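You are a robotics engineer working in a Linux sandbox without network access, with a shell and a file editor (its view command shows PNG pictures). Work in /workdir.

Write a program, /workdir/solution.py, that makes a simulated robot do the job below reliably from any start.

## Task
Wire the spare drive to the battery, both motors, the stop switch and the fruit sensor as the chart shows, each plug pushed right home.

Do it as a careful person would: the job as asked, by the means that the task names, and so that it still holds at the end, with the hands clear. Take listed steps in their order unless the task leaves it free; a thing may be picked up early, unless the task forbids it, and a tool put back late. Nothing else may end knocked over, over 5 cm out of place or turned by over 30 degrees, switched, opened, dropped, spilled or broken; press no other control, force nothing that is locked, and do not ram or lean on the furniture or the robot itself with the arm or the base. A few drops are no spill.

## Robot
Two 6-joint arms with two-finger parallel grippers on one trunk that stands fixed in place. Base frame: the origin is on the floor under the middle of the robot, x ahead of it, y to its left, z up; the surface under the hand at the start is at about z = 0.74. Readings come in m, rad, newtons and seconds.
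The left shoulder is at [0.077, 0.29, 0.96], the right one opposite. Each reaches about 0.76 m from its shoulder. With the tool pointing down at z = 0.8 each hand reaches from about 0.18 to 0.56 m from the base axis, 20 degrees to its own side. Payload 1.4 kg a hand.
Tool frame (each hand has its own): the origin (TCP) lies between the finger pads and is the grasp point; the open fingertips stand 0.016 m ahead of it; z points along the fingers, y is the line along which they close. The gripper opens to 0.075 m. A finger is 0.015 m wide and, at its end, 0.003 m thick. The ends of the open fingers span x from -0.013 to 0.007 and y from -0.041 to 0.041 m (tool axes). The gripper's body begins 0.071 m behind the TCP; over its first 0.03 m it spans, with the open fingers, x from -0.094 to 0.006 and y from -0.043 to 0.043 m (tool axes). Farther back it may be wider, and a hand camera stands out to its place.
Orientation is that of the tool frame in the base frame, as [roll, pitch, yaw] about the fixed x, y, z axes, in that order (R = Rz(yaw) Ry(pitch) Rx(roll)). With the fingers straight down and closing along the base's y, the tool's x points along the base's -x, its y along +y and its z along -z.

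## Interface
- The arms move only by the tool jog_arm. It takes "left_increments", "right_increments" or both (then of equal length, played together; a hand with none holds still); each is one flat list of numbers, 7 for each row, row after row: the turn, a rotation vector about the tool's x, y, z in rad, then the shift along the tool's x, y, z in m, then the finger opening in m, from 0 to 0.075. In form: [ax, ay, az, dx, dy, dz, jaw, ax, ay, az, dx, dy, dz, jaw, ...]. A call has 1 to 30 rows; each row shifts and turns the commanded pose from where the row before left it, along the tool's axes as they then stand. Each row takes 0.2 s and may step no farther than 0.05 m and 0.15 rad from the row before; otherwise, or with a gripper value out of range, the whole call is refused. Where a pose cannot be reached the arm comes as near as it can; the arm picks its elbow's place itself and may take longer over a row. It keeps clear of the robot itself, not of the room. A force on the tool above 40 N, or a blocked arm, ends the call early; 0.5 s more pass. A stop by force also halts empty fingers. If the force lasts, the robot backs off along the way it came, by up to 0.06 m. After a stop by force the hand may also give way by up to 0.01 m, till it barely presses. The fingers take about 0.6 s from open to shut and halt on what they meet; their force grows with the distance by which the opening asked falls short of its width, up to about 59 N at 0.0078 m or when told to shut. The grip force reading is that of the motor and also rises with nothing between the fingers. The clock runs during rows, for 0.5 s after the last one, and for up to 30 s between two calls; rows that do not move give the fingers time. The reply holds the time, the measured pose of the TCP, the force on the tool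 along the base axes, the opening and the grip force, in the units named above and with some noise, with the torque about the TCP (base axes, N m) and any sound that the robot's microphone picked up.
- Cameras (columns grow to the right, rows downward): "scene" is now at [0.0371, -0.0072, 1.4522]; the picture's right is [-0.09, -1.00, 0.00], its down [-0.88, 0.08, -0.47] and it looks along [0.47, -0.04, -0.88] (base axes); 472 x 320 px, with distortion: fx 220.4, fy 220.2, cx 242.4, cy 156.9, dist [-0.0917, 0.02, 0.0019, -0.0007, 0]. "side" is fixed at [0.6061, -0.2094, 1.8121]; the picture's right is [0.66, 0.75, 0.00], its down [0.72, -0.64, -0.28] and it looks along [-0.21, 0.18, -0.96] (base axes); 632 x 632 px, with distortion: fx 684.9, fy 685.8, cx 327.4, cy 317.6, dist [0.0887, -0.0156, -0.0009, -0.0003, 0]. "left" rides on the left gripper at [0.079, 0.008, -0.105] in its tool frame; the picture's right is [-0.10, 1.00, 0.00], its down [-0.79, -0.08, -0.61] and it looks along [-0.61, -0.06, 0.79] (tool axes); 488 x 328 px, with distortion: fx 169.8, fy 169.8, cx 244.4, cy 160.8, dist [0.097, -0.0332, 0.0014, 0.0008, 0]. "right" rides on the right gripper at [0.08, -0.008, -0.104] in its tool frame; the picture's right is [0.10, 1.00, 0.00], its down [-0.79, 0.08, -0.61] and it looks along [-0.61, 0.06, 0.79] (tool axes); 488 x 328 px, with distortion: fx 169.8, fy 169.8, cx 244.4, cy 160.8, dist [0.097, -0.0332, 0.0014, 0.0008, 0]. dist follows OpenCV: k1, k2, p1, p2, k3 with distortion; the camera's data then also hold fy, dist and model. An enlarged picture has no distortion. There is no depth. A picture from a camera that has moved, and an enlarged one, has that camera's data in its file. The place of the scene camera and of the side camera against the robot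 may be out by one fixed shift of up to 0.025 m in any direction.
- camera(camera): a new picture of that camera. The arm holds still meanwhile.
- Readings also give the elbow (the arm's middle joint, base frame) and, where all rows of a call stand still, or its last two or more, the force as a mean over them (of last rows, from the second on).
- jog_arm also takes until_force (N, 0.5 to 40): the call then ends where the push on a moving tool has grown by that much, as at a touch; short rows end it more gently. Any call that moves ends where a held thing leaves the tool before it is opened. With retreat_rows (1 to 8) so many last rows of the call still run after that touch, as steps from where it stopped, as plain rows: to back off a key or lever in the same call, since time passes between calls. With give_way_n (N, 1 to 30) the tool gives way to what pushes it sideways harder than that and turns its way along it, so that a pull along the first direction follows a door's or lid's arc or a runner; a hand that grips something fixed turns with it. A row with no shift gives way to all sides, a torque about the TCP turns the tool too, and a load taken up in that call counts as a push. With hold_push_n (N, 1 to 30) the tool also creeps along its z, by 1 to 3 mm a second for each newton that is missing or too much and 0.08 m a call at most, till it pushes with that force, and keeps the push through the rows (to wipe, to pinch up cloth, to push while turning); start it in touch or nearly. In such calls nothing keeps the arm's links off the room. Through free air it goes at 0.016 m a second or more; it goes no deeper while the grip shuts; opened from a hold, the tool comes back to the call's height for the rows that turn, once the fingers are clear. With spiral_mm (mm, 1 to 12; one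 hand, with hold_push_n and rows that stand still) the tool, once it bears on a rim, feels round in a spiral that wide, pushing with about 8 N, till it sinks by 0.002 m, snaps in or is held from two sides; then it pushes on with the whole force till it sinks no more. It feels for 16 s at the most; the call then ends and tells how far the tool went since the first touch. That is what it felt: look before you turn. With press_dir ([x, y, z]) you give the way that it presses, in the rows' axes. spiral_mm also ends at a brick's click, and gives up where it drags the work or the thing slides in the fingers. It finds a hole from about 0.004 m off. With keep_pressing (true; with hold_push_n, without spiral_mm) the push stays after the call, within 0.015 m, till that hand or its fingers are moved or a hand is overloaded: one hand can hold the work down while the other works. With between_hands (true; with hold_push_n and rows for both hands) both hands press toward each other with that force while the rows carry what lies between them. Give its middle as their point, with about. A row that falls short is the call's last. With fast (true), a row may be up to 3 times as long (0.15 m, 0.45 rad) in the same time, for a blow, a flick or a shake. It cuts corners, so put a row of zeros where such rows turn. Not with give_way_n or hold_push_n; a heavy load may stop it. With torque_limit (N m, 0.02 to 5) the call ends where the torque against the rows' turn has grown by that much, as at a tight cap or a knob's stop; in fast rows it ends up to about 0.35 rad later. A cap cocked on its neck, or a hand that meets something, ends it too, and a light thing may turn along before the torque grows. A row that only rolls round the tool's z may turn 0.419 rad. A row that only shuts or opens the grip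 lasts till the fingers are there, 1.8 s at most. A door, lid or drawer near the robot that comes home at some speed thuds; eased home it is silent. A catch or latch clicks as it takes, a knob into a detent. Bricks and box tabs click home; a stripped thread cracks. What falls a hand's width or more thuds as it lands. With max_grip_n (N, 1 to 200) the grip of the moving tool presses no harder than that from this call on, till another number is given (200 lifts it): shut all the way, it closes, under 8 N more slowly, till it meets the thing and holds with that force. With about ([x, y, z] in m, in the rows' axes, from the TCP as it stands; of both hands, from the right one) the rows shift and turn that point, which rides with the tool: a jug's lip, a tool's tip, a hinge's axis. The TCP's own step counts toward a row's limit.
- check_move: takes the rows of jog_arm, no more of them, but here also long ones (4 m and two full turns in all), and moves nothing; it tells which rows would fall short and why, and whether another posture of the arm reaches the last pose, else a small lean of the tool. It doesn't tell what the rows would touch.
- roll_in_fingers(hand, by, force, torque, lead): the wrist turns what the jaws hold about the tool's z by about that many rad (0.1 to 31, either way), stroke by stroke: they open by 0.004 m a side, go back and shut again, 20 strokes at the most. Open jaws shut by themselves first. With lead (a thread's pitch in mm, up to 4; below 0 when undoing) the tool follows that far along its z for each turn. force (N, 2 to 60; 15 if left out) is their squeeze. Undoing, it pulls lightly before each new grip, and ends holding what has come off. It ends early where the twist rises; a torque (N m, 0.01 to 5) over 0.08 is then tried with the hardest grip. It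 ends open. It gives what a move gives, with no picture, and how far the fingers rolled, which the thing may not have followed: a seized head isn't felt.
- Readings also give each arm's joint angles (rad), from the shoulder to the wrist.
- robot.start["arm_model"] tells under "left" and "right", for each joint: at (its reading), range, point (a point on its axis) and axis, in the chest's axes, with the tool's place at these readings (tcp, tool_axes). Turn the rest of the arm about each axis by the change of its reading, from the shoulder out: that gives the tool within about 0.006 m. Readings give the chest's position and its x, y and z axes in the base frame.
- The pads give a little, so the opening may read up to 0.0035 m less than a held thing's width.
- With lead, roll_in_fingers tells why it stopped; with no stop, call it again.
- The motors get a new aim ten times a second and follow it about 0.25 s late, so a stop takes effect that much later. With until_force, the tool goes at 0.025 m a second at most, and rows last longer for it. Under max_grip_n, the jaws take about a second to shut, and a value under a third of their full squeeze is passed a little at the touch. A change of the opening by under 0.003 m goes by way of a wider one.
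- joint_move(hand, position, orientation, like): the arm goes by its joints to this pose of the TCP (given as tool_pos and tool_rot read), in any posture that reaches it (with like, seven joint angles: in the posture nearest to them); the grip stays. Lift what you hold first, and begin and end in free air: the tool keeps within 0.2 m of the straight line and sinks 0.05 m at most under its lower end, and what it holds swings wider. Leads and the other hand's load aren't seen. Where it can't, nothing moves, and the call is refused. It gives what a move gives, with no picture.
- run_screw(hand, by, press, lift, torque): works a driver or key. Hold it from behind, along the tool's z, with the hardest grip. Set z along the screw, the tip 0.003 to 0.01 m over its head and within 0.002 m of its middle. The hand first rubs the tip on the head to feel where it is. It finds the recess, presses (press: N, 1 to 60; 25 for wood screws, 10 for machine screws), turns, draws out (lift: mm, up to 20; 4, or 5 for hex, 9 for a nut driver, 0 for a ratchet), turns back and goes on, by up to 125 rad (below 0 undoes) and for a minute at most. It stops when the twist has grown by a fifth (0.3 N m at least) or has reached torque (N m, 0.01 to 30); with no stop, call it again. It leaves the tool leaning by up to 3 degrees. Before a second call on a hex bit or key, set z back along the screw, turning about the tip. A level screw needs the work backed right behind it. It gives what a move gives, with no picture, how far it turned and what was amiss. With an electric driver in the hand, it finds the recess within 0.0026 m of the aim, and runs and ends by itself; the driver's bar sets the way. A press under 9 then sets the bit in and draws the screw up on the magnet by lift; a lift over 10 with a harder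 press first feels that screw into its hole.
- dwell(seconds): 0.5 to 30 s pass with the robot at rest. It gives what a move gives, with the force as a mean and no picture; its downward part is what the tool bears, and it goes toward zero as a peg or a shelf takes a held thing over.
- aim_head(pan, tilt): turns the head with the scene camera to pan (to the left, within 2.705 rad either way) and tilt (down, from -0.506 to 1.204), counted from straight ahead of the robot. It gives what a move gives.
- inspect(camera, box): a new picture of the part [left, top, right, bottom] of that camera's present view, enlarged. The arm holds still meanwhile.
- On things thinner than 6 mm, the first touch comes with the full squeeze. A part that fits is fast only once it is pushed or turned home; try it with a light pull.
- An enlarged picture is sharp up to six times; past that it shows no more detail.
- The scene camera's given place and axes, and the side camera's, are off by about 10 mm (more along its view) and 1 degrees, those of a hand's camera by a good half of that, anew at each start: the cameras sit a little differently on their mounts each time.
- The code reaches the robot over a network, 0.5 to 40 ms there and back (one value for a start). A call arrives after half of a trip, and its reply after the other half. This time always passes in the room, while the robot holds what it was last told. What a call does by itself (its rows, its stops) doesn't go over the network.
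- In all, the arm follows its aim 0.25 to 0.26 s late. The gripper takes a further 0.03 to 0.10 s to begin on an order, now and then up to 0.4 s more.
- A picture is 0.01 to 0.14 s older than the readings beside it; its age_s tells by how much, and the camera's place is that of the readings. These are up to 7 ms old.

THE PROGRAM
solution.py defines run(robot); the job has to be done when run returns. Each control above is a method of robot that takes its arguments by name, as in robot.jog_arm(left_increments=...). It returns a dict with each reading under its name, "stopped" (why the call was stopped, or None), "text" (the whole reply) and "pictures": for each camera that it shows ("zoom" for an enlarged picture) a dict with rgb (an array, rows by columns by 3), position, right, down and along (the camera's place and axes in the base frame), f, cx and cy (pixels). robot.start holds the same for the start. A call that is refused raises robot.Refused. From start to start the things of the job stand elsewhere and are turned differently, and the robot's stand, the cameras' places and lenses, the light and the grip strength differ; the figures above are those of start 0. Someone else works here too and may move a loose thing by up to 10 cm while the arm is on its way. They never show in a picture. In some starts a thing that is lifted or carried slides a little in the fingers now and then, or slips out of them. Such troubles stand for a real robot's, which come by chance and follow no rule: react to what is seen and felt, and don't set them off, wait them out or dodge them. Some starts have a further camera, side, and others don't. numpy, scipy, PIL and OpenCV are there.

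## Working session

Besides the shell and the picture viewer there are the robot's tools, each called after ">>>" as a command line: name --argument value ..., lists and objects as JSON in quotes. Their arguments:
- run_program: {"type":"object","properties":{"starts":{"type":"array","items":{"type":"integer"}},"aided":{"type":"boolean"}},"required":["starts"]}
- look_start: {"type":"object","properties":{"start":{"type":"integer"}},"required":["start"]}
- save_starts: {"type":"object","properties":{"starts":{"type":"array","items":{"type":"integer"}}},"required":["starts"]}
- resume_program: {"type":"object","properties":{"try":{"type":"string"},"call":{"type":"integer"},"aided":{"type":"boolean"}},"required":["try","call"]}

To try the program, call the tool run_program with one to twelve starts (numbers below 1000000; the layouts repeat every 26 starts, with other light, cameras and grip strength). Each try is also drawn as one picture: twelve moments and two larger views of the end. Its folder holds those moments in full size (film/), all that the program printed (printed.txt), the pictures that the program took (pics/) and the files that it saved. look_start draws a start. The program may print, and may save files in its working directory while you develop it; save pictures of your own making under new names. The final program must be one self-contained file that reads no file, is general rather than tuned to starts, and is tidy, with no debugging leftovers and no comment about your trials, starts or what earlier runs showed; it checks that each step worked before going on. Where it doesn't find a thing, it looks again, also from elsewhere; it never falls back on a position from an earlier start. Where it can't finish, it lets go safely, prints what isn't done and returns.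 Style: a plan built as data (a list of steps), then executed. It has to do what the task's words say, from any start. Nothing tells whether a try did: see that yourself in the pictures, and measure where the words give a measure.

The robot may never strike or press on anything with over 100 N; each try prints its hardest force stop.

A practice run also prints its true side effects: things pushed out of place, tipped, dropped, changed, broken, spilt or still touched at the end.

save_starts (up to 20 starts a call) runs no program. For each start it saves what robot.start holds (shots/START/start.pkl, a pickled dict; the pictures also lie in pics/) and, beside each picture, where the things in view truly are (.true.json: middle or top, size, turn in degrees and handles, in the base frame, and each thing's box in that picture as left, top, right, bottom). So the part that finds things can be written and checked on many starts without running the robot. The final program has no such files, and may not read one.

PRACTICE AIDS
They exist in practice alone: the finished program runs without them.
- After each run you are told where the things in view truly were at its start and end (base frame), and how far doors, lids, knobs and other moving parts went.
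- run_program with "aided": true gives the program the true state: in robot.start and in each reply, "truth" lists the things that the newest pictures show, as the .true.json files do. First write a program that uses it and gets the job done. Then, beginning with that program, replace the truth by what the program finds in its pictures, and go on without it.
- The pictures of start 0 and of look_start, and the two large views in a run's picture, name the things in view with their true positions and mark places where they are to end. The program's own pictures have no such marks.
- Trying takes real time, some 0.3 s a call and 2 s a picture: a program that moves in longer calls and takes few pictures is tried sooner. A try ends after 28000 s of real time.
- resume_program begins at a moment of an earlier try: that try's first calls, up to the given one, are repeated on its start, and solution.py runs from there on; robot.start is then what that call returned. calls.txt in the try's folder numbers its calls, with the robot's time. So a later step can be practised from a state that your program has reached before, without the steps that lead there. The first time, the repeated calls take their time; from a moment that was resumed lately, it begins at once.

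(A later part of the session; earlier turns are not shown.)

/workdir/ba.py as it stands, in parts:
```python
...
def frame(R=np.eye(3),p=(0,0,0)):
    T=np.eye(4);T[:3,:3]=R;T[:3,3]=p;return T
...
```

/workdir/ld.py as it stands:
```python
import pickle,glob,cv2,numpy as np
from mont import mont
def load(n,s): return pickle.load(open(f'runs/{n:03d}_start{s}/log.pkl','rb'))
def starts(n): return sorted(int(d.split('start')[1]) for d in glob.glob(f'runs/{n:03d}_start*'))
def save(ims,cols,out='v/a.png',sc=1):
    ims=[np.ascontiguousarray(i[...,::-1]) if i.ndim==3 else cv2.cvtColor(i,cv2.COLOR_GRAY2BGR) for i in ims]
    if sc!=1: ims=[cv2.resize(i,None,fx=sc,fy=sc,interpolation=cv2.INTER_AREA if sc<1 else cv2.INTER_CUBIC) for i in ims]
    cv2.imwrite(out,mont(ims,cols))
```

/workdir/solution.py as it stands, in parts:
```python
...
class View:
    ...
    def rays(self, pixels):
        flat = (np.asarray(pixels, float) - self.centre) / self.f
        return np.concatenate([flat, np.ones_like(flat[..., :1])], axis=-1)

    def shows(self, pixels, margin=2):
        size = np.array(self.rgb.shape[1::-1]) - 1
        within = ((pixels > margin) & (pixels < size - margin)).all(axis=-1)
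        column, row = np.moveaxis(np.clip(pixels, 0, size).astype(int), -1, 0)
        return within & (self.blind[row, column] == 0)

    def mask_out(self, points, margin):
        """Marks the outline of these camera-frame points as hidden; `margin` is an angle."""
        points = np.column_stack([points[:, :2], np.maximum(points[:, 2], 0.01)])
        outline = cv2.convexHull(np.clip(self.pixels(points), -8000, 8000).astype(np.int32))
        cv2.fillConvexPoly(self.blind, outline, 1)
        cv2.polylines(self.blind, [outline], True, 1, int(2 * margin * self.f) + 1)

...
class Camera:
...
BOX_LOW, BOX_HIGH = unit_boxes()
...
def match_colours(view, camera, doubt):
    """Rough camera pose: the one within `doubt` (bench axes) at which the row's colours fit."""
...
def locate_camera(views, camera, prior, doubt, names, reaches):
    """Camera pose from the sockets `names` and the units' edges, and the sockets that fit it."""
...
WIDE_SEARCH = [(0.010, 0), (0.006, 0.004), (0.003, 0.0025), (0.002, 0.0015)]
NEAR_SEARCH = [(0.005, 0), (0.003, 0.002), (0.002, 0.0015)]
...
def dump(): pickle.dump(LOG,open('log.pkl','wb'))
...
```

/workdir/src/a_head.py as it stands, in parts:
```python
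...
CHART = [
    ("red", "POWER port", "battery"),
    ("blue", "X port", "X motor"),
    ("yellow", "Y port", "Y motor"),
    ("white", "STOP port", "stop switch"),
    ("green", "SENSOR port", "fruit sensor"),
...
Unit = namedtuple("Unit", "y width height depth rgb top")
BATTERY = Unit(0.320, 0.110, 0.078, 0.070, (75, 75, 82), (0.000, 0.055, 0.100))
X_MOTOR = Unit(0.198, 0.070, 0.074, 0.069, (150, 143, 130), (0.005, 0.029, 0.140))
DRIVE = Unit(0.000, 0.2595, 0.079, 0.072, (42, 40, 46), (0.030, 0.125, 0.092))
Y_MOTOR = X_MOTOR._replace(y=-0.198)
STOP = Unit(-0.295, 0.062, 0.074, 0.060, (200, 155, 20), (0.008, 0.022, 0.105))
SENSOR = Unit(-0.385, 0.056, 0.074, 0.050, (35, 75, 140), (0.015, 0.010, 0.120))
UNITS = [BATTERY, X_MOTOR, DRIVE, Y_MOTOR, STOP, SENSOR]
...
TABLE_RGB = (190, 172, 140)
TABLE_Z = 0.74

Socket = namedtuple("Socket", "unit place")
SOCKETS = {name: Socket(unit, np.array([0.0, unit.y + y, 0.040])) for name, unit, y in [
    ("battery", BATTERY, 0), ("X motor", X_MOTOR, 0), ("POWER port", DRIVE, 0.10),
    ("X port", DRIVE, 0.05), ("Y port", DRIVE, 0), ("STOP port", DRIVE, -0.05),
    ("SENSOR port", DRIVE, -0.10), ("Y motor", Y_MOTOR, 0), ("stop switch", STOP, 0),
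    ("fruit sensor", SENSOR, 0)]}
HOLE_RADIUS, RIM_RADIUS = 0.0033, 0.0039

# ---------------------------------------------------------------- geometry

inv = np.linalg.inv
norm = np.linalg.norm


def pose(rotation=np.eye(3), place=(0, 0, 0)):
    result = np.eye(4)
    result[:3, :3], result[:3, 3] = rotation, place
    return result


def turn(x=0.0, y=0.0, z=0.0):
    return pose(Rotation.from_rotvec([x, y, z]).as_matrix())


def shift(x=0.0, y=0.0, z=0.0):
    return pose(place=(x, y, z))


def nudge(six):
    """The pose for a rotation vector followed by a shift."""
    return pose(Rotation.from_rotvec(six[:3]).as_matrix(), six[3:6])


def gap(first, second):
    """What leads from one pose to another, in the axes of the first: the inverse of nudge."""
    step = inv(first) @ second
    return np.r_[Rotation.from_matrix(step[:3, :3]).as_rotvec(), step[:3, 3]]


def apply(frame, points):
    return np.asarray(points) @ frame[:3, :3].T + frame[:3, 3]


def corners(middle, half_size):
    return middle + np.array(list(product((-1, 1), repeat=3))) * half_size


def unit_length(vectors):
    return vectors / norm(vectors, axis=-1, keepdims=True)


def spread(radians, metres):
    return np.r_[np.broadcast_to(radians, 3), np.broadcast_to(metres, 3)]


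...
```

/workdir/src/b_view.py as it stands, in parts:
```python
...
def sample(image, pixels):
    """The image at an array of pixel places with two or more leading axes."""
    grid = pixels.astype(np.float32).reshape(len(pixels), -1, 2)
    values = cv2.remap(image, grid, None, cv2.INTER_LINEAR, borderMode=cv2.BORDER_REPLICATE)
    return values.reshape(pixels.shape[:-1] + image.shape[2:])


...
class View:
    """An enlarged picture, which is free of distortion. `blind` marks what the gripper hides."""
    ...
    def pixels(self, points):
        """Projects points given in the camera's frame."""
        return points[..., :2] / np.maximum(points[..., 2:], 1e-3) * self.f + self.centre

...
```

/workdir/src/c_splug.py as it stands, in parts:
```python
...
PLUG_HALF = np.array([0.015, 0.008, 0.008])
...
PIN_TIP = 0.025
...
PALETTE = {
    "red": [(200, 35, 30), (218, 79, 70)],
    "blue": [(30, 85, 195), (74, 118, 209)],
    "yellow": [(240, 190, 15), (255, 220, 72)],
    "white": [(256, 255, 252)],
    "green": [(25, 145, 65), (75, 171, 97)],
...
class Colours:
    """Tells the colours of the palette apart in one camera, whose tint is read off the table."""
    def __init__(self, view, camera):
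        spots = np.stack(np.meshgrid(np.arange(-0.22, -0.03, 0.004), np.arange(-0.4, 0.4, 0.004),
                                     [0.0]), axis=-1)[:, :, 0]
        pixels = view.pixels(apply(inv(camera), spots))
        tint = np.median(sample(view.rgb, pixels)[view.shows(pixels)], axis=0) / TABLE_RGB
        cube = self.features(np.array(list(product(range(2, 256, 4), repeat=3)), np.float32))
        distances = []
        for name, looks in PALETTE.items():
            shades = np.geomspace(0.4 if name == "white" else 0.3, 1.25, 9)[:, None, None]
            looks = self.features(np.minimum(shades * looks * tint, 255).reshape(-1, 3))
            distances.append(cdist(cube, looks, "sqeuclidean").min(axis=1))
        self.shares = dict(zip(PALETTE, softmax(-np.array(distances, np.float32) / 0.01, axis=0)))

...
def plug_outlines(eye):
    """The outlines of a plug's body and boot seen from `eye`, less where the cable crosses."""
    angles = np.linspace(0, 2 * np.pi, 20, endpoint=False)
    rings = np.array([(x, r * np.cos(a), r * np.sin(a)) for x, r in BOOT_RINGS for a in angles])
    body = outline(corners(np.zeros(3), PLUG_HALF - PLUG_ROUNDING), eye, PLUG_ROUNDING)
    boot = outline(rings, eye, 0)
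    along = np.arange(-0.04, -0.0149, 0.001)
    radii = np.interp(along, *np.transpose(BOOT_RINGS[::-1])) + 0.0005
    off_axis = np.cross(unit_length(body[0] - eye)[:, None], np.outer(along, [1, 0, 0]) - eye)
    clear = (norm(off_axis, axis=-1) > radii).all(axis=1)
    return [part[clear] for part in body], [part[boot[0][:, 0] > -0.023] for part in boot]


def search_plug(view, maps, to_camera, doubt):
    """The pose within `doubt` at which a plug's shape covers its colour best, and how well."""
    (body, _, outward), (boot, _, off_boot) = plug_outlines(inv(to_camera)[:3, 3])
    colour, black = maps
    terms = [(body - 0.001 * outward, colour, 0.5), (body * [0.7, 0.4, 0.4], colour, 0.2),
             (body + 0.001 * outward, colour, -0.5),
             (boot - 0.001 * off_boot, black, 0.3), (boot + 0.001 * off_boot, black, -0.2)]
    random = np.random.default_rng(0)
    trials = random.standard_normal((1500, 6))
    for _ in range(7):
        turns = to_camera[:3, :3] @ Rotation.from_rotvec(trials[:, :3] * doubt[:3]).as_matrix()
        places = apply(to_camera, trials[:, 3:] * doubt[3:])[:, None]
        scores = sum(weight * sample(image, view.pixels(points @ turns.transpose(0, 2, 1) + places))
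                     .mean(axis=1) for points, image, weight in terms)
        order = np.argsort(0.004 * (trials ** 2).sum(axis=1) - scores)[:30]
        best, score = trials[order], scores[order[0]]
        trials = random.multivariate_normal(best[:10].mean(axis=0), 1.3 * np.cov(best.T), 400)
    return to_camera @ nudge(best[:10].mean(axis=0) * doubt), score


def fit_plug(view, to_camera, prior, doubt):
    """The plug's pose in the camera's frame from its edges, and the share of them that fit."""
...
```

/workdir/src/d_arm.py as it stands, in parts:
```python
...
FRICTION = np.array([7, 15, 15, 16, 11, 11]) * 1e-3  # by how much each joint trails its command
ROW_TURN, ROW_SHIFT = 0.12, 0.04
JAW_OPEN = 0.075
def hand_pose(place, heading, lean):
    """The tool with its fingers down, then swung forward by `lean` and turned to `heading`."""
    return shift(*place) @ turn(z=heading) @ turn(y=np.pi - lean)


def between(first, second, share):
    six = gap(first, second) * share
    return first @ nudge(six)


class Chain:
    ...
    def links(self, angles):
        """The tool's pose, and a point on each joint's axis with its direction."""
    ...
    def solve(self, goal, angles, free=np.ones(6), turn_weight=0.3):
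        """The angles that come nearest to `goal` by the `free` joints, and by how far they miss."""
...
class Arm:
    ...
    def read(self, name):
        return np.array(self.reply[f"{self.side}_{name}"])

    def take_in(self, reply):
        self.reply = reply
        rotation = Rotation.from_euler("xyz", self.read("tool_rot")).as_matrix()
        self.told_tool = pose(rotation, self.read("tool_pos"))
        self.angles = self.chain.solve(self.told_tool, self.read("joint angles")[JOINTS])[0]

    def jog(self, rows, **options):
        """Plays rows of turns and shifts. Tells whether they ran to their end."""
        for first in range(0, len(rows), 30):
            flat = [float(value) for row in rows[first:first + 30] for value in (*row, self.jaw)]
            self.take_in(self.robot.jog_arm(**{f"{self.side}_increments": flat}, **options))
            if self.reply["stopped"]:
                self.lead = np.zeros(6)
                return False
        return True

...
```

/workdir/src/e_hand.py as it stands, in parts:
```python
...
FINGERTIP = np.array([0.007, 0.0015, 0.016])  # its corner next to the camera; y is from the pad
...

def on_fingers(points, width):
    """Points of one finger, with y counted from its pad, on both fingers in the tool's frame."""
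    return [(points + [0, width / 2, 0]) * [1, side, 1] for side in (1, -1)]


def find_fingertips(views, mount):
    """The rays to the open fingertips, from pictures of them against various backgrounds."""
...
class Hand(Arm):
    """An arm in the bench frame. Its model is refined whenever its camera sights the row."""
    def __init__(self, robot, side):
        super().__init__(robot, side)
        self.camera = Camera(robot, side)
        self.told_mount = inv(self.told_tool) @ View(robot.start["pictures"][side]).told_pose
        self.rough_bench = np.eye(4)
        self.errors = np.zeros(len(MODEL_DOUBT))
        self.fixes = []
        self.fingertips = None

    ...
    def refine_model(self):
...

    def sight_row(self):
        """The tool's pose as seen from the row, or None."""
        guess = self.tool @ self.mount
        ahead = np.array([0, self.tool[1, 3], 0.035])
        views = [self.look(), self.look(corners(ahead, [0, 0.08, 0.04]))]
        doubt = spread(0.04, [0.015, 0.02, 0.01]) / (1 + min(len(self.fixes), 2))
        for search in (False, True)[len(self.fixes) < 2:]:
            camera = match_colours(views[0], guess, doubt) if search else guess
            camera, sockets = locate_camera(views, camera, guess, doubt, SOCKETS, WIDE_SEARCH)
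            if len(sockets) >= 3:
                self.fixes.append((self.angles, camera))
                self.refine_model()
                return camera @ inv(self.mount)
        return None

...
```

View /workdir/v/a.png

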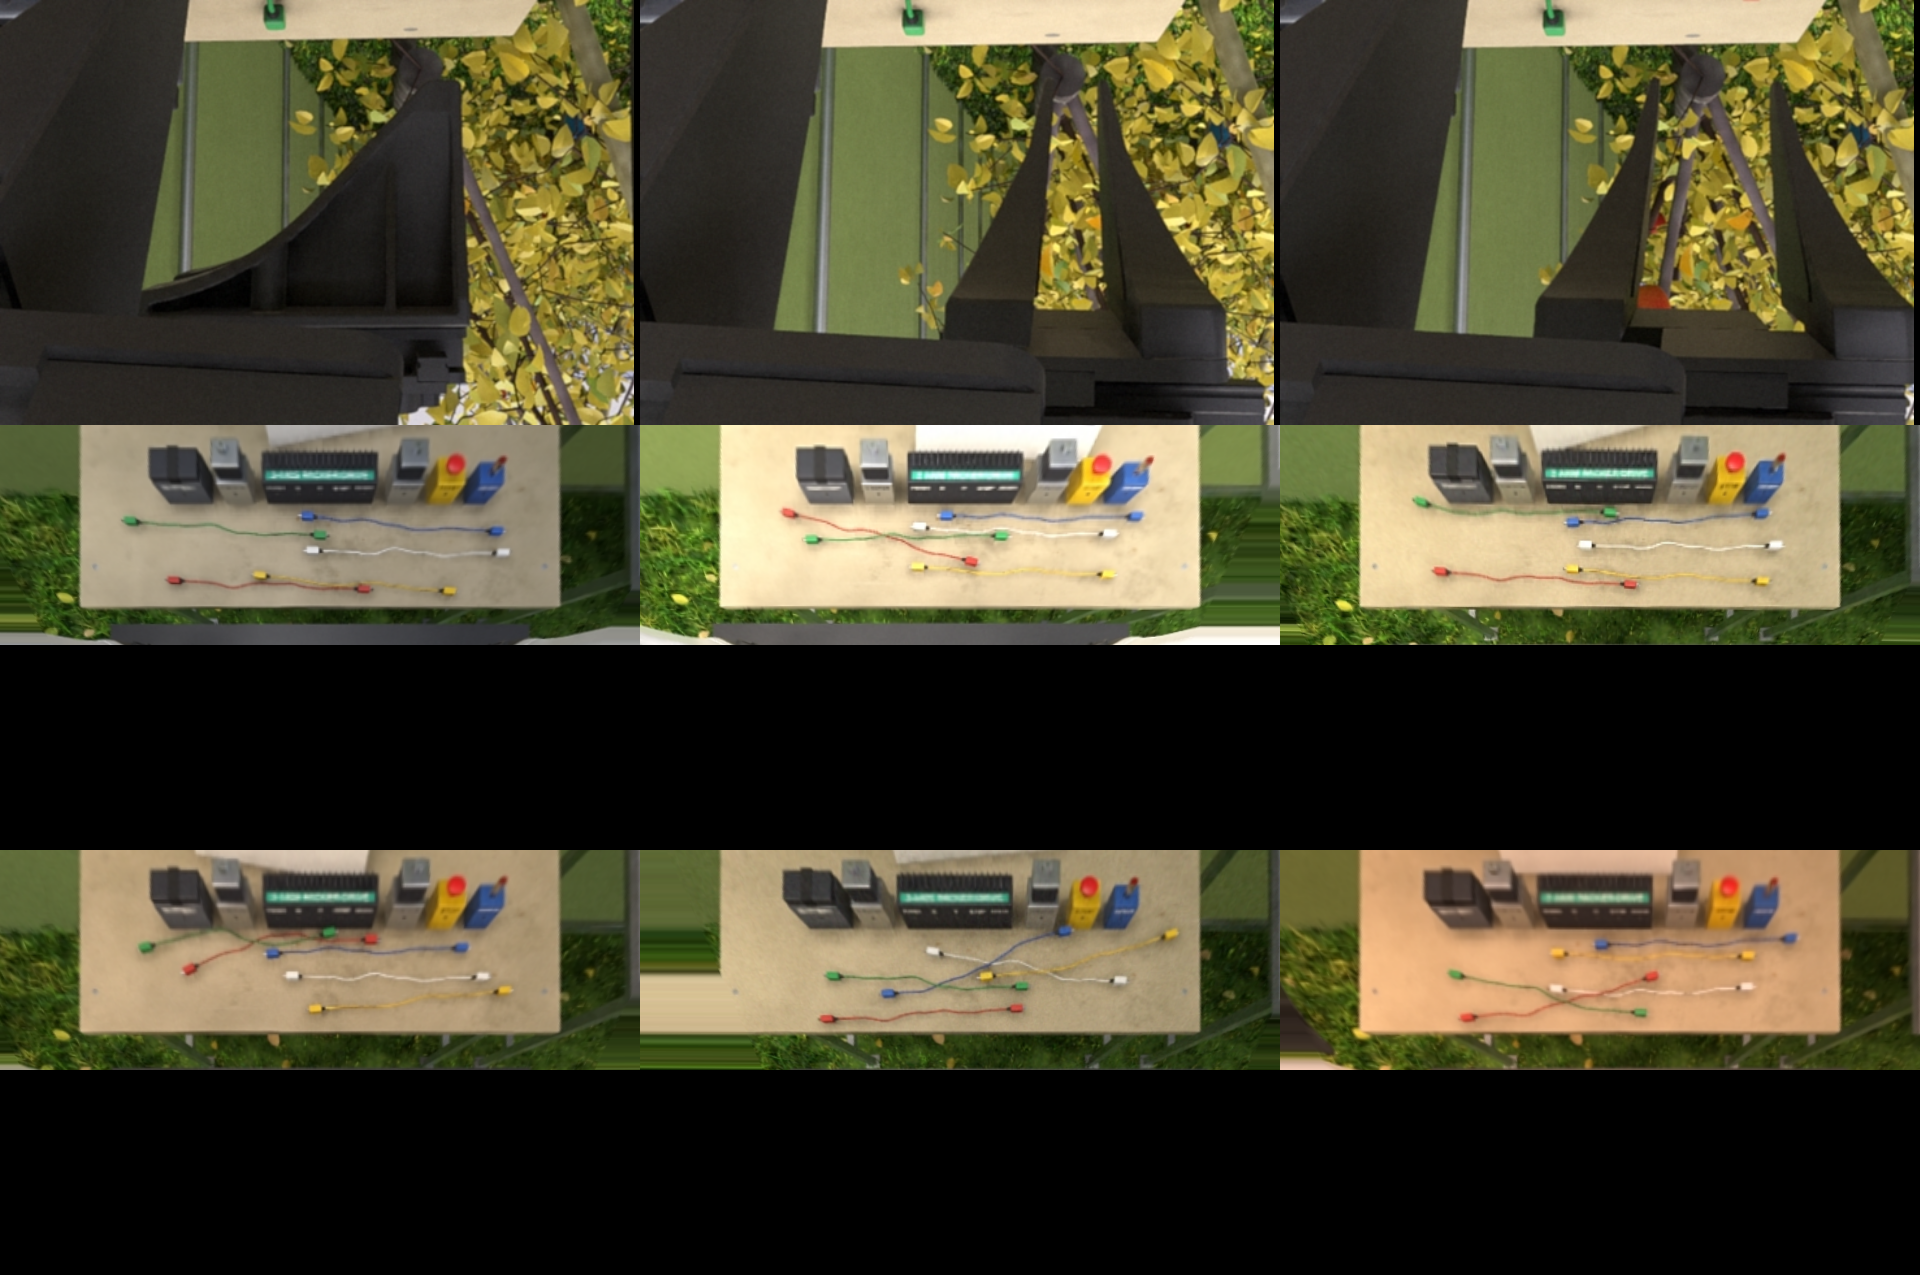

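```bash
cd /workdir && cat > q.py <<'E'
from dev import *
out=pickle.load(open('t2.pkl','rb'))
L=load(9,0);H=[e for e in L if e['name']=='hand'];ims=[]
for side,i,y0 in(('left',3,.2),('left',4,.3),('left',2,.2),('right',3,-.25),('right',4,-.33),('right',1,-.33)):
    v=View(H[i+16*(side=='right')]['pic']);T=out[0,side][i]['T'];print(T[:3,3])
    Z,Y=np.meshgrid(np.arange(.17,0,-.0005),np.arange(y0+.15,y0-.15,-.0005),indexing='ij')
    im=(sample(v.rgb,v.pixels(apply(inv(T),np.dstack([Y*0+.005,Y,Z]))))*1.3).clip(0,255).astype(np.uint8)
    for z in(.08,.1,.12,.14): im[int((.17-z)/.0005),::4]=(255,0,255)
    ims.append(im)
save(ims,3)
E
python3 q.py
```

```text
[-0.1846  0.0671  0.1047]
[-0.1825  0.2124  0.1089]
[-0.2023  0.064   0.163 ]
[-0.178  -0.0637  0.1078]
[-0.1782 -0.2092  0.1103]
[-0.2004 -0.2099  0.1598]
```

View /workdir/v/a.png

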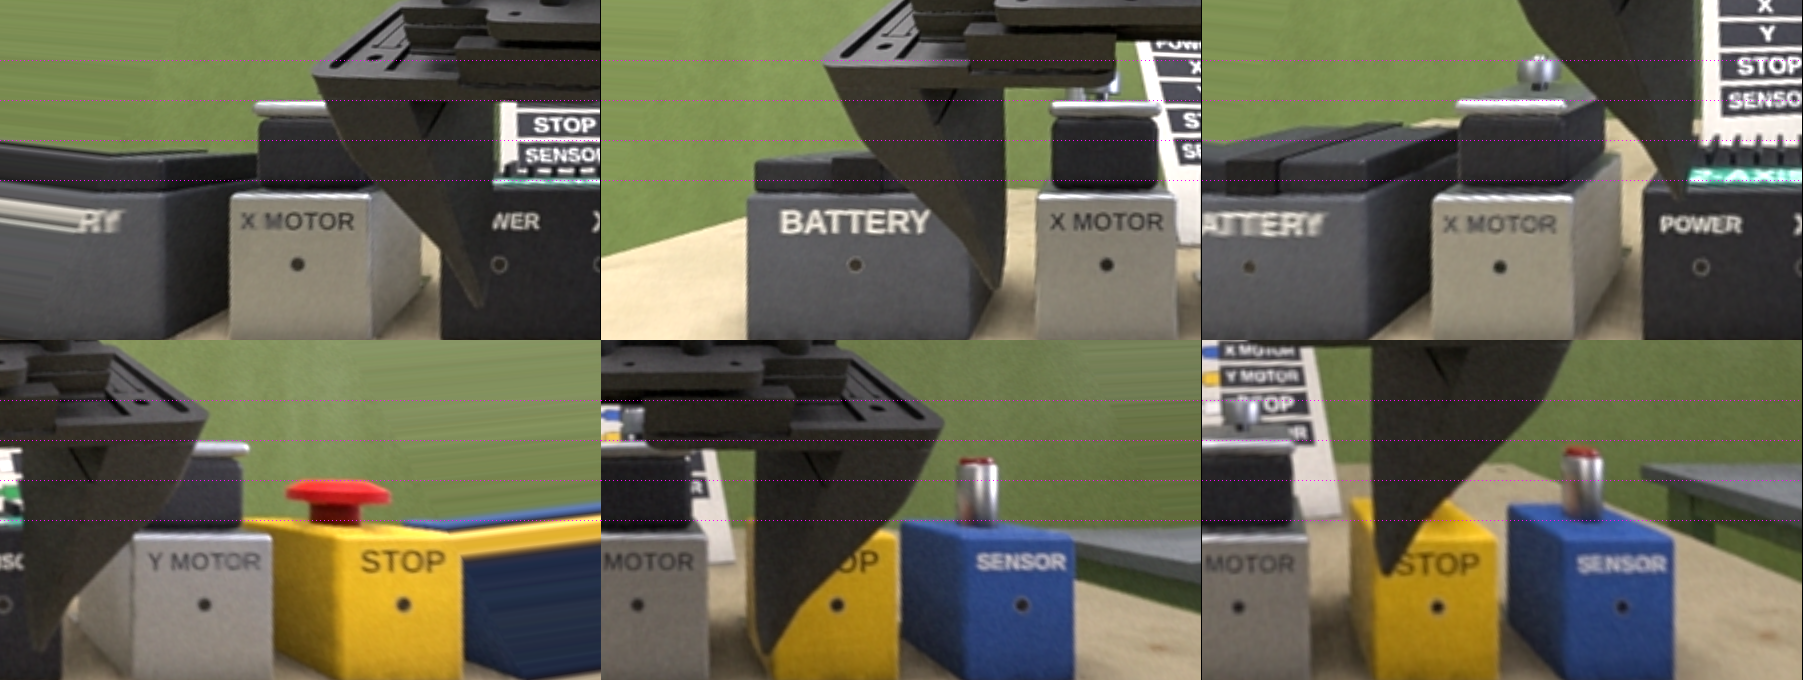

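```bash
cd /workdir && python3 - <<'E'
s=open('src/a_head.py').read()
s=s.replace("(0.000, 0.055, 0.100))","(0.000, 0.055, 0.094))").replace("(0.005, 0.029, 0.140))","(0.005, 0.029, 0.122))").replace("(0.008, 0.022, 0.105))","(0.008, 0.022, 0.102))").replace("(0.015, 0.010, 0.120))","(0.015, 0.010, 0.114))")
s=s.replace("TABLE_Z = 0.74\n","TABLE_Z = 0.74\nTABLE_FRONT, TABLE_HALF_WIDTH = -0.255, 0.6\nCABLE_LENGTH = 0.42\n")
s=s.replace('''HOLE_RADIUS, RIM_RADIUS = 0.0033, 0.0039
''','''HOLE_RADIUS, RIM_RADIUS = 0.0033, 0.0039


class Setback(Exception):
    """A step went wrong, so that the table has to be looked at anew."""

''')
open('src/a_head.py','w').write(s)

s=open('src/c_splug.py').read()
s=s.replace('''    return [part[clear] for part in body], [part[boot[0][:, 0] > -0.023] for part in boot]
''','''    rays = boot[0] - eye
    at_back = eye + rays * (-PLUG_HALF[0] - eye[0]) / rays[:, :1]
    hidden = (eye[0] > -PLUG_HALF[0]) & (abs(at_back[:, 1:]) < PLUG_HALF[1:]).all(axis=1)
    in_sight = ~hidden & (boot[0][:, 0] > -0.023)
    return [part[clear] for part in body], [part[in_sight] for part in boot]
''').replace("\"\"\"The outlines of a plug's body and boot seen from `eye`, less where the cable crosses.\"\"\"","\"\"\"What `eye` sees of the outlines of a plug's body and of its boot.\"\"\"")
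s=s.replace('''                     .mean(axis=1) for points, image, weight in terms)''','''                     .mean(axis=1) for points, image, weight in terms if len(points))''')
s+='''

def find_plug(view, colours, colour, guess, doubt):
    """The pose of a plug of this colour within `doubt` of `guess` (camera frame), or None."""
    found, score = search_plug(view, colours.maps(view.rgb, colour, "black"), guess, doubt)
    if score < 0.5:
        return None
    found, share = fit_plug(view, found, guess, doubt)
    return found if share > 0.45 else None
'''
open('src/c_splug.py','w').write(s)

s=open('src/d_arm.py').read()
s=s.replace("ROW_TURN,","STIFFNESS = np.array([80, 80, 80, 10, 10, 10])  # N m for each rad that it trails\nROW_TURN,")
s=s.replace('''    six = gap(first, second) * share
    return first @ nudge(six)
''','''    return first @ nudge(gap(first, second) * share)


def stages(first, last, radians, metres, least=1):
    """Evenly spaced poses that lead from one pose to another in steps no longer than given."""
    six = gap(first, last)
    count = max(least, int(max(norm(six[:3]) / radians, norm(six[3:]) / metres)) + 1)
    return [first @ nudge(six * (step + 1) / count) for step in range(count)]
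''')
s=s.replace('''def between(first, second, share):
    return first @ nudge(gap(first, second) * share)


''','')
s=s[:s.index("    def jog(self")]+'''    def play(self, commands, rest, pace=1, **options):
        """Leads the command through lists of joint angles, then rests for some rows."""
        aims = [self.chain.tool(self.angles + self.lead)]
        for command in commands:
            aims += stages(aims[-1], self.chain.tool(command), ROW_TURN, ROW_SHIFT, pace)
        rows = [gap(*pair) for pair in zip(aims, aims[1:])] + [np.zeros(6)] * rest
        command = commands[-1] if commands else self.angles + self.lead
        for first in range(0, len(rows), 30):
            flat = [float(value) for row in rows[first:first + 30] for value in (*row, self.jaw)]
            self.take_in(self.robot.jog_arm(**{f"{self.side}_increments": flat}, **options))
            if self.reply["stopped"]:
                self.lead = np.zeros(6)
                raise Setback(self.reply["stopped"])
        self.lead = command - self.angles

    def follow(self, path, rest=2):
        """Goes through free air by these joint angles, each command ahead by the friction."""
        commands, lead = [], self.lead
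        for before, angles in zip([self.angles] + path, path):
            lead = np.where(abs(angles - before) > 0.001, np.sign(angles - before) * FRICTION, lead)
            commands.append(np.clip(angles + lead, self.chain.low, self.chain.high))
        self.play(commands, rest)
        self.lead = np.clip(self.lead, -FRICTION, FRICTION)

    def grip(self, opening):
        self.jaw = opening
        self.play([], rest=3)

    def twists(self, point, force, moment=np.zeros(3)):
        """How far the commands lead the joints while the arm exerts this force at this point."""
        tool, pivots, axes = self.chain.links(self.angles)
        return (np.cross(axes, apply(tool, point) - pivots) @ force + axes @ moment) / STIFFNESS

    def press(self, angles, point, force, **options):
        """Draws toward these angles and adds a force, given like its point in the tool's frame.

        The joints are soft, so each is wound up by just its share of the load: that pushes
        without bending the wrist.
        """
        ahead = 0.7 * FRICTION * np.clip((angles - self.angles) / 0.003, -1, 1)
        load = self.twists(point, self.told_tool[:3, :3] @ force)
        self.play([angles + ahead + load], **{"rest": 2, "pace": 3, **options})

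    def relax(self):
        """Takes the load off the joints, going by the force that their motors feel."""
        for _ in range(3):
            if norm(self.read("ft_force")) < 3.5:
                break
            self.lead = -self.twists(np.zeros(3), self.read("ft_force"), self.read("moment"))
            self.play([self.angles], rest=3, pace=2)
        self.lead = np.zeros(6)
'''
open('src/d_arm.py','w').write(s)

s=open('src/e_hand.py').read()
s=s[:s.index("    def sight_row(self)")]+'''    def sight_row(self, sockets, doubt, reaches, search=False):
        """The camera's pose as the row of units shows it, and which of `sockets` fit that pose."""
        guess = self.tool @ self.mount
        ahead = (0, self.tool[1, 3], 0.035)
        views = [self.look(), self.look(corners(ahead, [0, 0.08, 0.04]))]
        camera = match_colours(views[0], guess, doubt) if search else guess
        return locate_camera(views, camera, guess, doubt, sockets, reaches)

    def sight_plug(self, colour, guess, doubt):
        """The pose of the plug that lies within `doubt` of `guess`, or None."""
        camera = self.tool @ self.mount
        region = apply(inv(camera) @ guess, corners(0, [0.028, 0.012, 0.012] + 2 * doubt[3:]))
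        found = find_plug(self.camera.look(region), self.colours, colour, inv(camera) @ guess, doubt)
        return None if found is None else camera @ found

    def calibrate(self):
        """Looks at the row from several poses and fits the model to what it sees."""
        tips = apply(inv(self.told_mount), corners(FINGERTIP * [1, 0, 1], [0.02, 0.06, 0.005]))
        tip_views = []
        for count, (x, y, z, heading, lean) in enumerate(LOOKOUTS * 2, start=1):
            place = (x, self.sign * y - self.rough_bench[1, 3], z)
            self.move(hand_pose(place, *np.radians([self.sign * heading, lean])), rest=3)
            doubt = spread(0.04, [0.015, 0.02, 0.01]) / (1 + min(len(self.fixes), 2))
            for search in (False, True)[len(self.fixes) < 2:]:
                camera, sockets = self.sight_row(SOCKETS, doubt, WIDE_SEARCH, search)
                if len(sockets) >= 3:
                    self.fixes.append((self.angles, camera))
                    self.refine_model()
                    break
            tip_views.append(self.camera.look(tips))
            if count >= len(LOOKOUTS) and len(self.fixes) >= 5:
                self.fingertips = find_fingertips(tip_views, self.told_mount)
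                if self.fingertips is not None:
                    self.refine_model()
                    self.colours = Colours(self.look(), self.tool @ self.mount)
                    return
        raise Setback(f"the {self.side} hand's camera cannot make out the units")

    def reaches(self, goal):
        """Whether the tool can take this pose with some travel left in every joint."""
        angles, miss = self.solve(goal, self.chain.rest)
        spare = np.minimum(angles - self.chain.low, self.chain.high - angles)
        return miss < 0.0005 and spare.min() > 0.06

    def move(self, *goals, rest=2):
        """Takes the tool along straight lines through these poses."""
        path = [self.angles]
        for first, last in zip((self.tool, *goals), goals):
            for stage in stages(first, last, 0.09, 0.03):
                path.append(self.solve(stage, path[-1])[0])
        self.follow(path[1:], rest)

    def settle(self, goal, within=0.0008):
        """Homes in on a pose. The last steps use only the wrist, as the rest moves in jerks."""
        for free in [np.ones(6)] * 3 + [np.array([0, 0, 0, 1, 1, 0])] * 2:
            error = gap(self.tool, goal)
            if norm(error[3:]) < within and norm(error[:3]) < 0.025:
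                break
            weight = 0.3 if free.all() else 0.02
            self.follow([self.solve(goal, self.angles, free=free, turn_weight=weight)[0]])

    def park(self):
        """Rises clear of the table and goes to the side, out of the head camera's view."""
        x, y, z = self.tool[:3, 3]
        above = pose(self.tool[:3, :3], (min(x, CLEAR_OF_ROW), y, max(z, TRAVEL_HEIGHT)))
        aside = hand_pose(PARKING * [1, self.sign, 1], self.sign * 0.35, 0)
        self.move(*[above] * (z < TRAVEL_HEIGHT), inv(self.rough_bench) @ aside)
'''
s=s.replace('''        self.camera = Camera(robot, side)
''','''        self.sign = 1 if side == "left" else -1
        self.camera = Camera(robot, side)
        self.colours = None
''')
s=s.replace('''

def on_fingers''','''
# Where a hand looks at the row from: x, y out from the robot's middle, z, heading, lean.
LOOKOUTS = [(-0.07, 0.25, 0.125, 0, 40), (-0.07, 0.05, 0.125, 0, 40), (-0.12, 0.0, 0.1, -80, 40),
            (-0.1, 0.1, 0.12, -20, 15), (-0.15, 0.2, 0.1, -45, 40), (-0.08, 0.2, 0.14, 0, 10),
            (-0.12, 0.3, 0.1, 30, 40), (-0.13, 0.25, 0.11, 0, 40)]
PARKING = np.array([0.15, 0.55, 1.0])  # in the base frame
TRAVEL_HEIGHT = 0.15
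CLEAR_OF_ROW = -0.085  # behind this x a hand may turn any way


def on_fingers''')
open('src/e_hand.py','w').write(s)
E
cat > src/f_survey.py <<'E'

# ---------------------------------------------------------------- the table from above

HEAD_AIMS = [(0.0, 1.05), (0.15, 1.1), (-0.15, 1.0)]
MAP_X, MAP_Y = np.arange(TABLE_FRONT, 0.08, 0.001), np.arange(-1, 1, 0.001 / 0.6) * TABLE_HALF_WIDTH
LEAD_COLOURS = [colour for colour, _, _ in CHART]
COLOUR_AT = {name: colour for colour, *names in CHART for name in names}
ALONG_PLUG = np.arange(-0.05, 0.0151, 0.002)

# A loose plug; `covered` lists the places along it where another lead lies over it.
Plug = namedtuple("Plug", "colour pose covered")
# The loose plugs, the gap before each plug in a socket, and for each lead a map of where it lies.
Survey = namedtuple("Survey", "loose gaps leads")


def seated(socket, short=0.0):
    """The pose of a plug in this socket that is `short` of home."""
    return shift(*SOCKETS[socket].place) @ shift(-PLUG_HALF[0] - short)


def sight_gap(view, camera, colours, socket):
    """How far the plug in this socket is from home, or None if there is none in it."""
    guess = inv(camera) @ seated(socket, 0.002)
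    doubt = np.array([0.25, 0.01, 0.01, 0.003, 0.0002, 0.0001])
    found = find_plug(view, colours, COLOUR_AT[socket], guess, doubt)
    if found is None:
        return None
    x, y, z = (inv(seated(socket)) @ camera @ found)[:3, 3]
    return -x if np.hypot(y, z) < 0.003 else None


class Overview:
    """The head's camera, placed in the bench frame by the row of units."""

    def __init__(self, robot):
        self.camera = Camera(robot, "scene")
        for pan, tilt in HEAD_AIMS:
            robot.aim_head(pan=pan, tilt=tilt)
            whole = self.camera.look()
            guess = shift(-0.53, 0, -TABLE_Z) @ whole.told_pose
            self.place = match_colours(whole, guess, np.array([5, 5, 20, 40, 70, 10]) * 1e-3)
            views = [self.look(corners((0, y, 0.04), [0, 0.16, 0.04])) for y in (0.26, 0, -0.28)]
            self.place, sockets = locate_camera(views, self.place, guess, spread(0.03, 1), SOCKETS,
                                                WIDE_SEARCH)
            if len(sockets) >= 7:
                self.bench = shift(*(whole.told_pose @ inv(self.place))[:2, 3], TABLE_Z)
                self.colours = Colours(whole, self.place)
                return
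        raise Setback("the row of units is not in sight")

    def look(self, points):
        return self.camera.look(apply(inv(self.place), points))

    def survey(self, filled):
        """Looks at the sockets that should be `filled`, and at everything on the table."""
        gaps = {}
        for socket in filled:
            view = self.look(apply(seated(socket), corners(0, 0.03)))
            short = sight_gap(view, self.place, self.colours, socket)
            if short is not None:
                gaps[socket] = short
        standing = [corners((low + high) / 2, (high - low) / 2) for low, high in zip(BOX_LOW, BOX_HIGH)]
        standing += [apply(seated(*entry), corners(0, PLUG_HALF)) for entry in gaps.items()]
        found, strips = [], []
        for strip in np.array_split(MAP_Y, 4):
            view = self.look(corners((MAP_X.mean(), strip.mean(), 0.01), [0.175, 0.18, 0.01]))
            for points in standing:
                view.mask_out(apply(inv(self.place), points), 0.001)
            maps = dict(zip(PALETTE, self.colours.maps(view.rgb, *PALETTE)))
            strips.append(self.flatten(view, maps, strip, 0.003))
            found += self.find_plugs(view, maps, strip)
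        loose = []
        for _, plug in sorted(found, key=lambda entry: -entry[0]):
            same = [other.pose[:3, 3] for other in loose if other.colour == plug.colour]
            count = len(same) + sum(COLOUR_AT[socket] == plug.colour for socket in gaps)
            if count < 2 and all(norm(place - plug.pose[:3, 3]) > 0.013 for place in same):
                loose.append(plug)
        leads = {colour: np.hstack([strip[colour] for strip in strips]) for colour in LEAD_COLOURS}
        return Survey(loose, gaps, leads)

    def flatten(self, view, maps, strip, height):
        """The colour maps as seen straight from above, right for things at this height."""
        spots = np.stack(np.broadcast_arrays(MAP_X[:, None], strip[None], height), axis=-1)
        pixels = view.pixels(apply(inv(self.place), spots))
        shown = view.shows(pixels)
        return {name: sample(image, pixels) * shown for name, image in maps.items()}

    def find_plugs(self, view, maps, strip):
        """The plugs on this strip of the table, each with how surely it is one."""
        wider = np.arange(strip[0] - 0.02, strip[-1] + 0.02, 0.001)
        flat = self.flatten(view, maps, wider, PLUG_HALF[2])
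        headings = [turn(z=angle) for angle in np.linspace(0, 2 * np.pi, 36, endpoint=False)]
        doubt = np.array([0.2, 0.1, 0.15, 0.003, 0.002, 0.0015])

        def at(image, plugs, points):
            return sample(image, view.pixels(np.array([apply(plug, points) for plug in plugs])))

        found = []
        for colour in LEAD_COLOURS:
            cover = cv2.GaussianBlur(flat[colour], (0, 0), 6)
            peaks = (cover > 0.45) & (cover == cv2.dilate(cover, np.ones((15, 15))))
            for row, column in sorted(zip(*np.nonzero(peaks)), key=lambda peak: -cover[peak])[:5]:
                spot = inv(self.place) @ shift(MAP_X[row], wider[column], PLUG_HALF[2])
                trials = [spot @ heading for heading in headings]
                fits = at(maps["black"], trials, np.outer(np.arange(-26, -15, 2), [1e-3, 0, 0]))
                fits = fits.mean(axis=1) + at(maps[colour], trials, corners(0, [0.01, 0.003, 0])).mean(axis=1)
                plug, score = search_plug(view, (maps[colour], maps["black"]),
                                          trials[np.argmax(fits)], doubt)
                if score > 0.45:
                    others = sum(maps[name] for name in LEAD_COLOURS if name != colour)
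                    top = np.interp(ALONG_PLUG, [-0.025, -0.017, -0.015], [0.003, 0.006, 0.009])
                    ridge = np.column_stack([ALONG_PLUG, 0 * top, top])
                    covered = ALONG_PLUG[at(others, [plug], ridge)[0] > 0.7]
                    found.append((score, Plug(colour, self.place @ plug, covered)))
        return found
E
cat > src/g_plan.py <<'E'

# ---------------------------------------------------------------- choosing grasps and places

PUSH_LEAN = np.radians(40)  # a plug gripped with this lean can be pushed into any socket
GRIP_AHEAD, GRIP_BELOW = 0.009, 0.0135  # where a gripped plug's middle is from the tool's
HOVER = 0.07

# A finger in sections from its tip up: z, x of its front edge, thickness.
FINGER_SECTIONS = np.array([(16, -6, 3), (1, -19, 5), (-20, -35, 11), (-34, -51, 17),
                            (-44, -70, 22), (-52, -94, 29), (-71, -94, 30)]) * 1e-3
FINGER_SKIN = np.array([
    (x, y, z) for z in np.arange(0.016, -0.072, -0.006)
    for front, thickness in [[np.interp(-z, -FINGER_SECTIONS[:, 0], FINGER_SECTIONS[:, k])
                              for k in (1, 2)]]
    for x in np.linspace(front, 0.007, 2 + int(-front / 0.012)) for y in (0, thickness)])
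BODY_SKIN = np.array(
    list(product(np.linspace(-0.094, 0.006, 7), (-0.045, 0, 0.045), (-0.071, -0.086, -0.101)))
    + list(product((0.02, 0.04, 0.062, 0.08, 0.098), (-0.022, 0, 0.022), (-0.088, -0.105, -0.122))))

# A way to grip: the tool in the frame of the plug, the opening, and whether it serves to insert.
Grasp = namedtuple("Grasp", "cost tool opening span inserts")
Move = namedtuple("Move", "hand plug grasp socket spot")


def list_grasps():
    """From the plain grasp to those that are skewed, tipped sideways or off the plug's middle."""
    grasps = []
    for skew, roll, lean, along in product((0, -15, 15, -30, 30, -45, 45), (0, -12, 12, -24, 24),
                                           (40, 25, 10), (0, 0.012, -0.02, -0.034)):
        cost = abs(skew) / 20 + abs(roll) / 10 + (40 - lean) / 15 + 100 * abs(along)
        skew, roll, lean = np.radians([skew, roll, lean])
        opening = max(0.028, 0.022 / np.cos(skew) + 0.018 * abs(np.tan(skew)))
        opening = min(opening, 0.025) if roll and not skew else opening
        tool = turn(z=skew) @ turn(x=roll) @ hand_pose((-GRIP_AHEAD * np.sin(lean) / np.sin(PUSH_LEAN), 0, 0), 0, lean)
        tips = apply(tool, np.concatenate(on_fingers(FINGER_SKIN, opening)))
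        lowest = 0.0045 if roll == 0 and along > -0.03 else 0.001
        tool = shift(along, 0, lowest - PLUG_HALF[2] - tips[:, 2].min()) @ tool
        span = (along - 0.009 - 0.008 * np.tan(lean), along + 0.008)
        grasps.append(Grasp(cost, tool, opening, span, along == 0 and lean == PUSH_LEAN))
    return sorted(grasps, key=lambda grasp: grasp.cost)


GRASPS = list_grasps()


def level(plug):
    """The plug's pose less its roll, which the closing fingers take out."""
    x, y, z = plug[:3, 0]
    return shift(*plug[:3, 3]) @ turn(z=np.arctan2(y, x)) @ turn(y=-np.arcsin(z))


def grasp_pose(plug, grasp):
    """The tool's pose for this grasp, with the fingertips kept off the table."""
    tool = level(plug) @ grasp.tool
    tips = apply(tool, np.concatenate(on_fingers(FINGER_SKIN[:4], grasp.opening)))
    return shift(z=max(0, 0.001 - tips[:, 2].min())) @ tool


def raised(tool, height):
    """The tool drawn up between its fingers, so that they pass nothing beside them."""
    across = tool[:3, 1]
    return shift(*height * unit_length([0, 0, 1] - across[2] * across)) @ tool


def clearance(tool, opening, plugs):
    """How near the gripper comes to the units and to the plugs at these poses."""
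    points = apply(tool, np.concatenate(on_fingers(FINGER_SKIN, opening) + [BODY_SKIN]))
    outside = [np.maximum(BOX_LOW[:, None] - points, points - BOX_HIGH[:, None])]
    outside += [abs(apply(inv(plug), points)[None] + [0.003, 0, 0]) - PLUG_HALF - [0.007, 0, 0]
                for plug in plugs]
    return norm(np.maximum(np.concatenate(outside), 0), axis=-1).min()


def obstacles(survey, but=None):
    return ([plug.pose for plug in survey.loose if plug is not but]
            + [seated(*entry) for entry in survey.gaps.items()])


def choose_grasp(hand, plug, plugs, to_insert=False):
    """The plainest grasp of this plug that the hand reaches without touching anything else."""
    plugs = [other for other in plugs if norm(other[:3, 3] - plug.pose[:3, 3]) < 0.22]
    if not hand.comes_near(plug.pose[:3, 3]):
        return None
    for grasp in GRASPS:
        covered = (grasp.span[0] < plug.covered) & (plug.covered < grasp.span[1])
        if covered.any() or (to_insert and not grasp.inserts):
            continue
        tool = grasp_pose(plug.pose, grasp)
        if (all(clearance(raised(tool, height), grasp.opening, plugs) > 0.0025
                for height in (0, 0.015, 0.03, 0.05, HOVER))
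                and hand.reaches(tool) and hand.reaches(raised(tool, 0.03))):
            return grasp
    return None


def serves(hand, socket):
    return all(hand.reaches(seated(socket, short) @ GRASPS[0].tool) for short in (-0.015, 0.04))


def choose_spot(hand, plug, grasp, takers, survey):
    """A bare place to which the hand can bring this plug, and from which a taker can insert it."""
    others = sum(image for colour, image in survey.leads.items() if colour != plug.colour)
    room = cv2.distanceTransform((others < 0.5).astype(np.uint8), cv2.DIST_L2, 3) * 0.001
    ends = [other.pose[:3, 3] for other in survey.loose
            if other.colour == plug.colour and other is not plug]
    anchors = [seated(name, 0.025)[:3, 3] for name in survey.gaps if COLOUR_AT[name] == plug.colour]
    x, y, heading = np.reshape(np.meshgrid(np.arange(-0.2, -0.075, 0.01), np.arange(-0.45, 0.45, 0.02),
                                           np.radians(np.arange(-90, 91, 15))), (3, -1))
    places = np.column_stack([x, y, 0 * x + PLUG_HALF[2]])
    ways = np.column_stack([np.cos(heading), np.sin(heading), 0 * x])
    free = np.min([room[np.searchsorted(MAP_X, x + along * ways[:, 0]),
                        np.searchsorted(MAP_Y, y + along * ways[:, 1])]
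                   for along in (-0.025, -0.01, 0.005, 0.018)], axis=0)
    costs = 4 * norm(places - plug.pose[:3, 3], axis=1) + 60 * np.maximum(0.022 - free, 0)
    costs += 20 * np.maximum(TABLE_FRONT + 0.11 - (x - 0.03 * ways[:, 0]), 0)
    for end in ends + anchors:
        costs -= 0.4 * (unit_length(places - end) * ways).sum(axis=1)
    for anchor in anchors:
        costs[norm(places - 0.06 * ways - anchor, axis=1) > CABLE_LENGTH - 0.08] = np.inf
    costs[norm(places - plug.pose[:3, 3], axis=1) < 0.04] = np.inf
    plugs = obstacles(survey, but=plug)
    for index in np.argsort(costs)[:np.isfinite(costs).sum()]:
        spot = shift(*places[index]) @ turn(z=heading[index])
        plain, given = spot @ GRASPS[0].tool, spot @ squared(grasp)
        if (any(taker.comes_near(places[index]) for taker in takers) and hand.comes_near(places[index])
                and clearance(plain, 0.04, plugs) > 0.008 and clearance(given, 0.03, plugs) > 0.005
                and hand.reaches(given) and any(all(taker.reaches(spot @ turn(z=skew) @ GRASPS[0].tool)
                        for skew in (-0.15, 0.15)) for taker in takers)):
            return spot
    return None


def squared(grasp):
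    """The tool in the plug's frame once the closing fingers have turned the plug square."""
    square = Rotation.align_vectors([[0, 1, 0]], [grasp.tool[:3, 1]])[0].as_matrix()
    along = shift(np.mean(grasp.span))
    tool = along @ pose(square) @ inv(along) @ grasp.tool
    return shift(y=-tool[1, 3]) @ tool


def choose_relay(hands, plugs, takers, survey):
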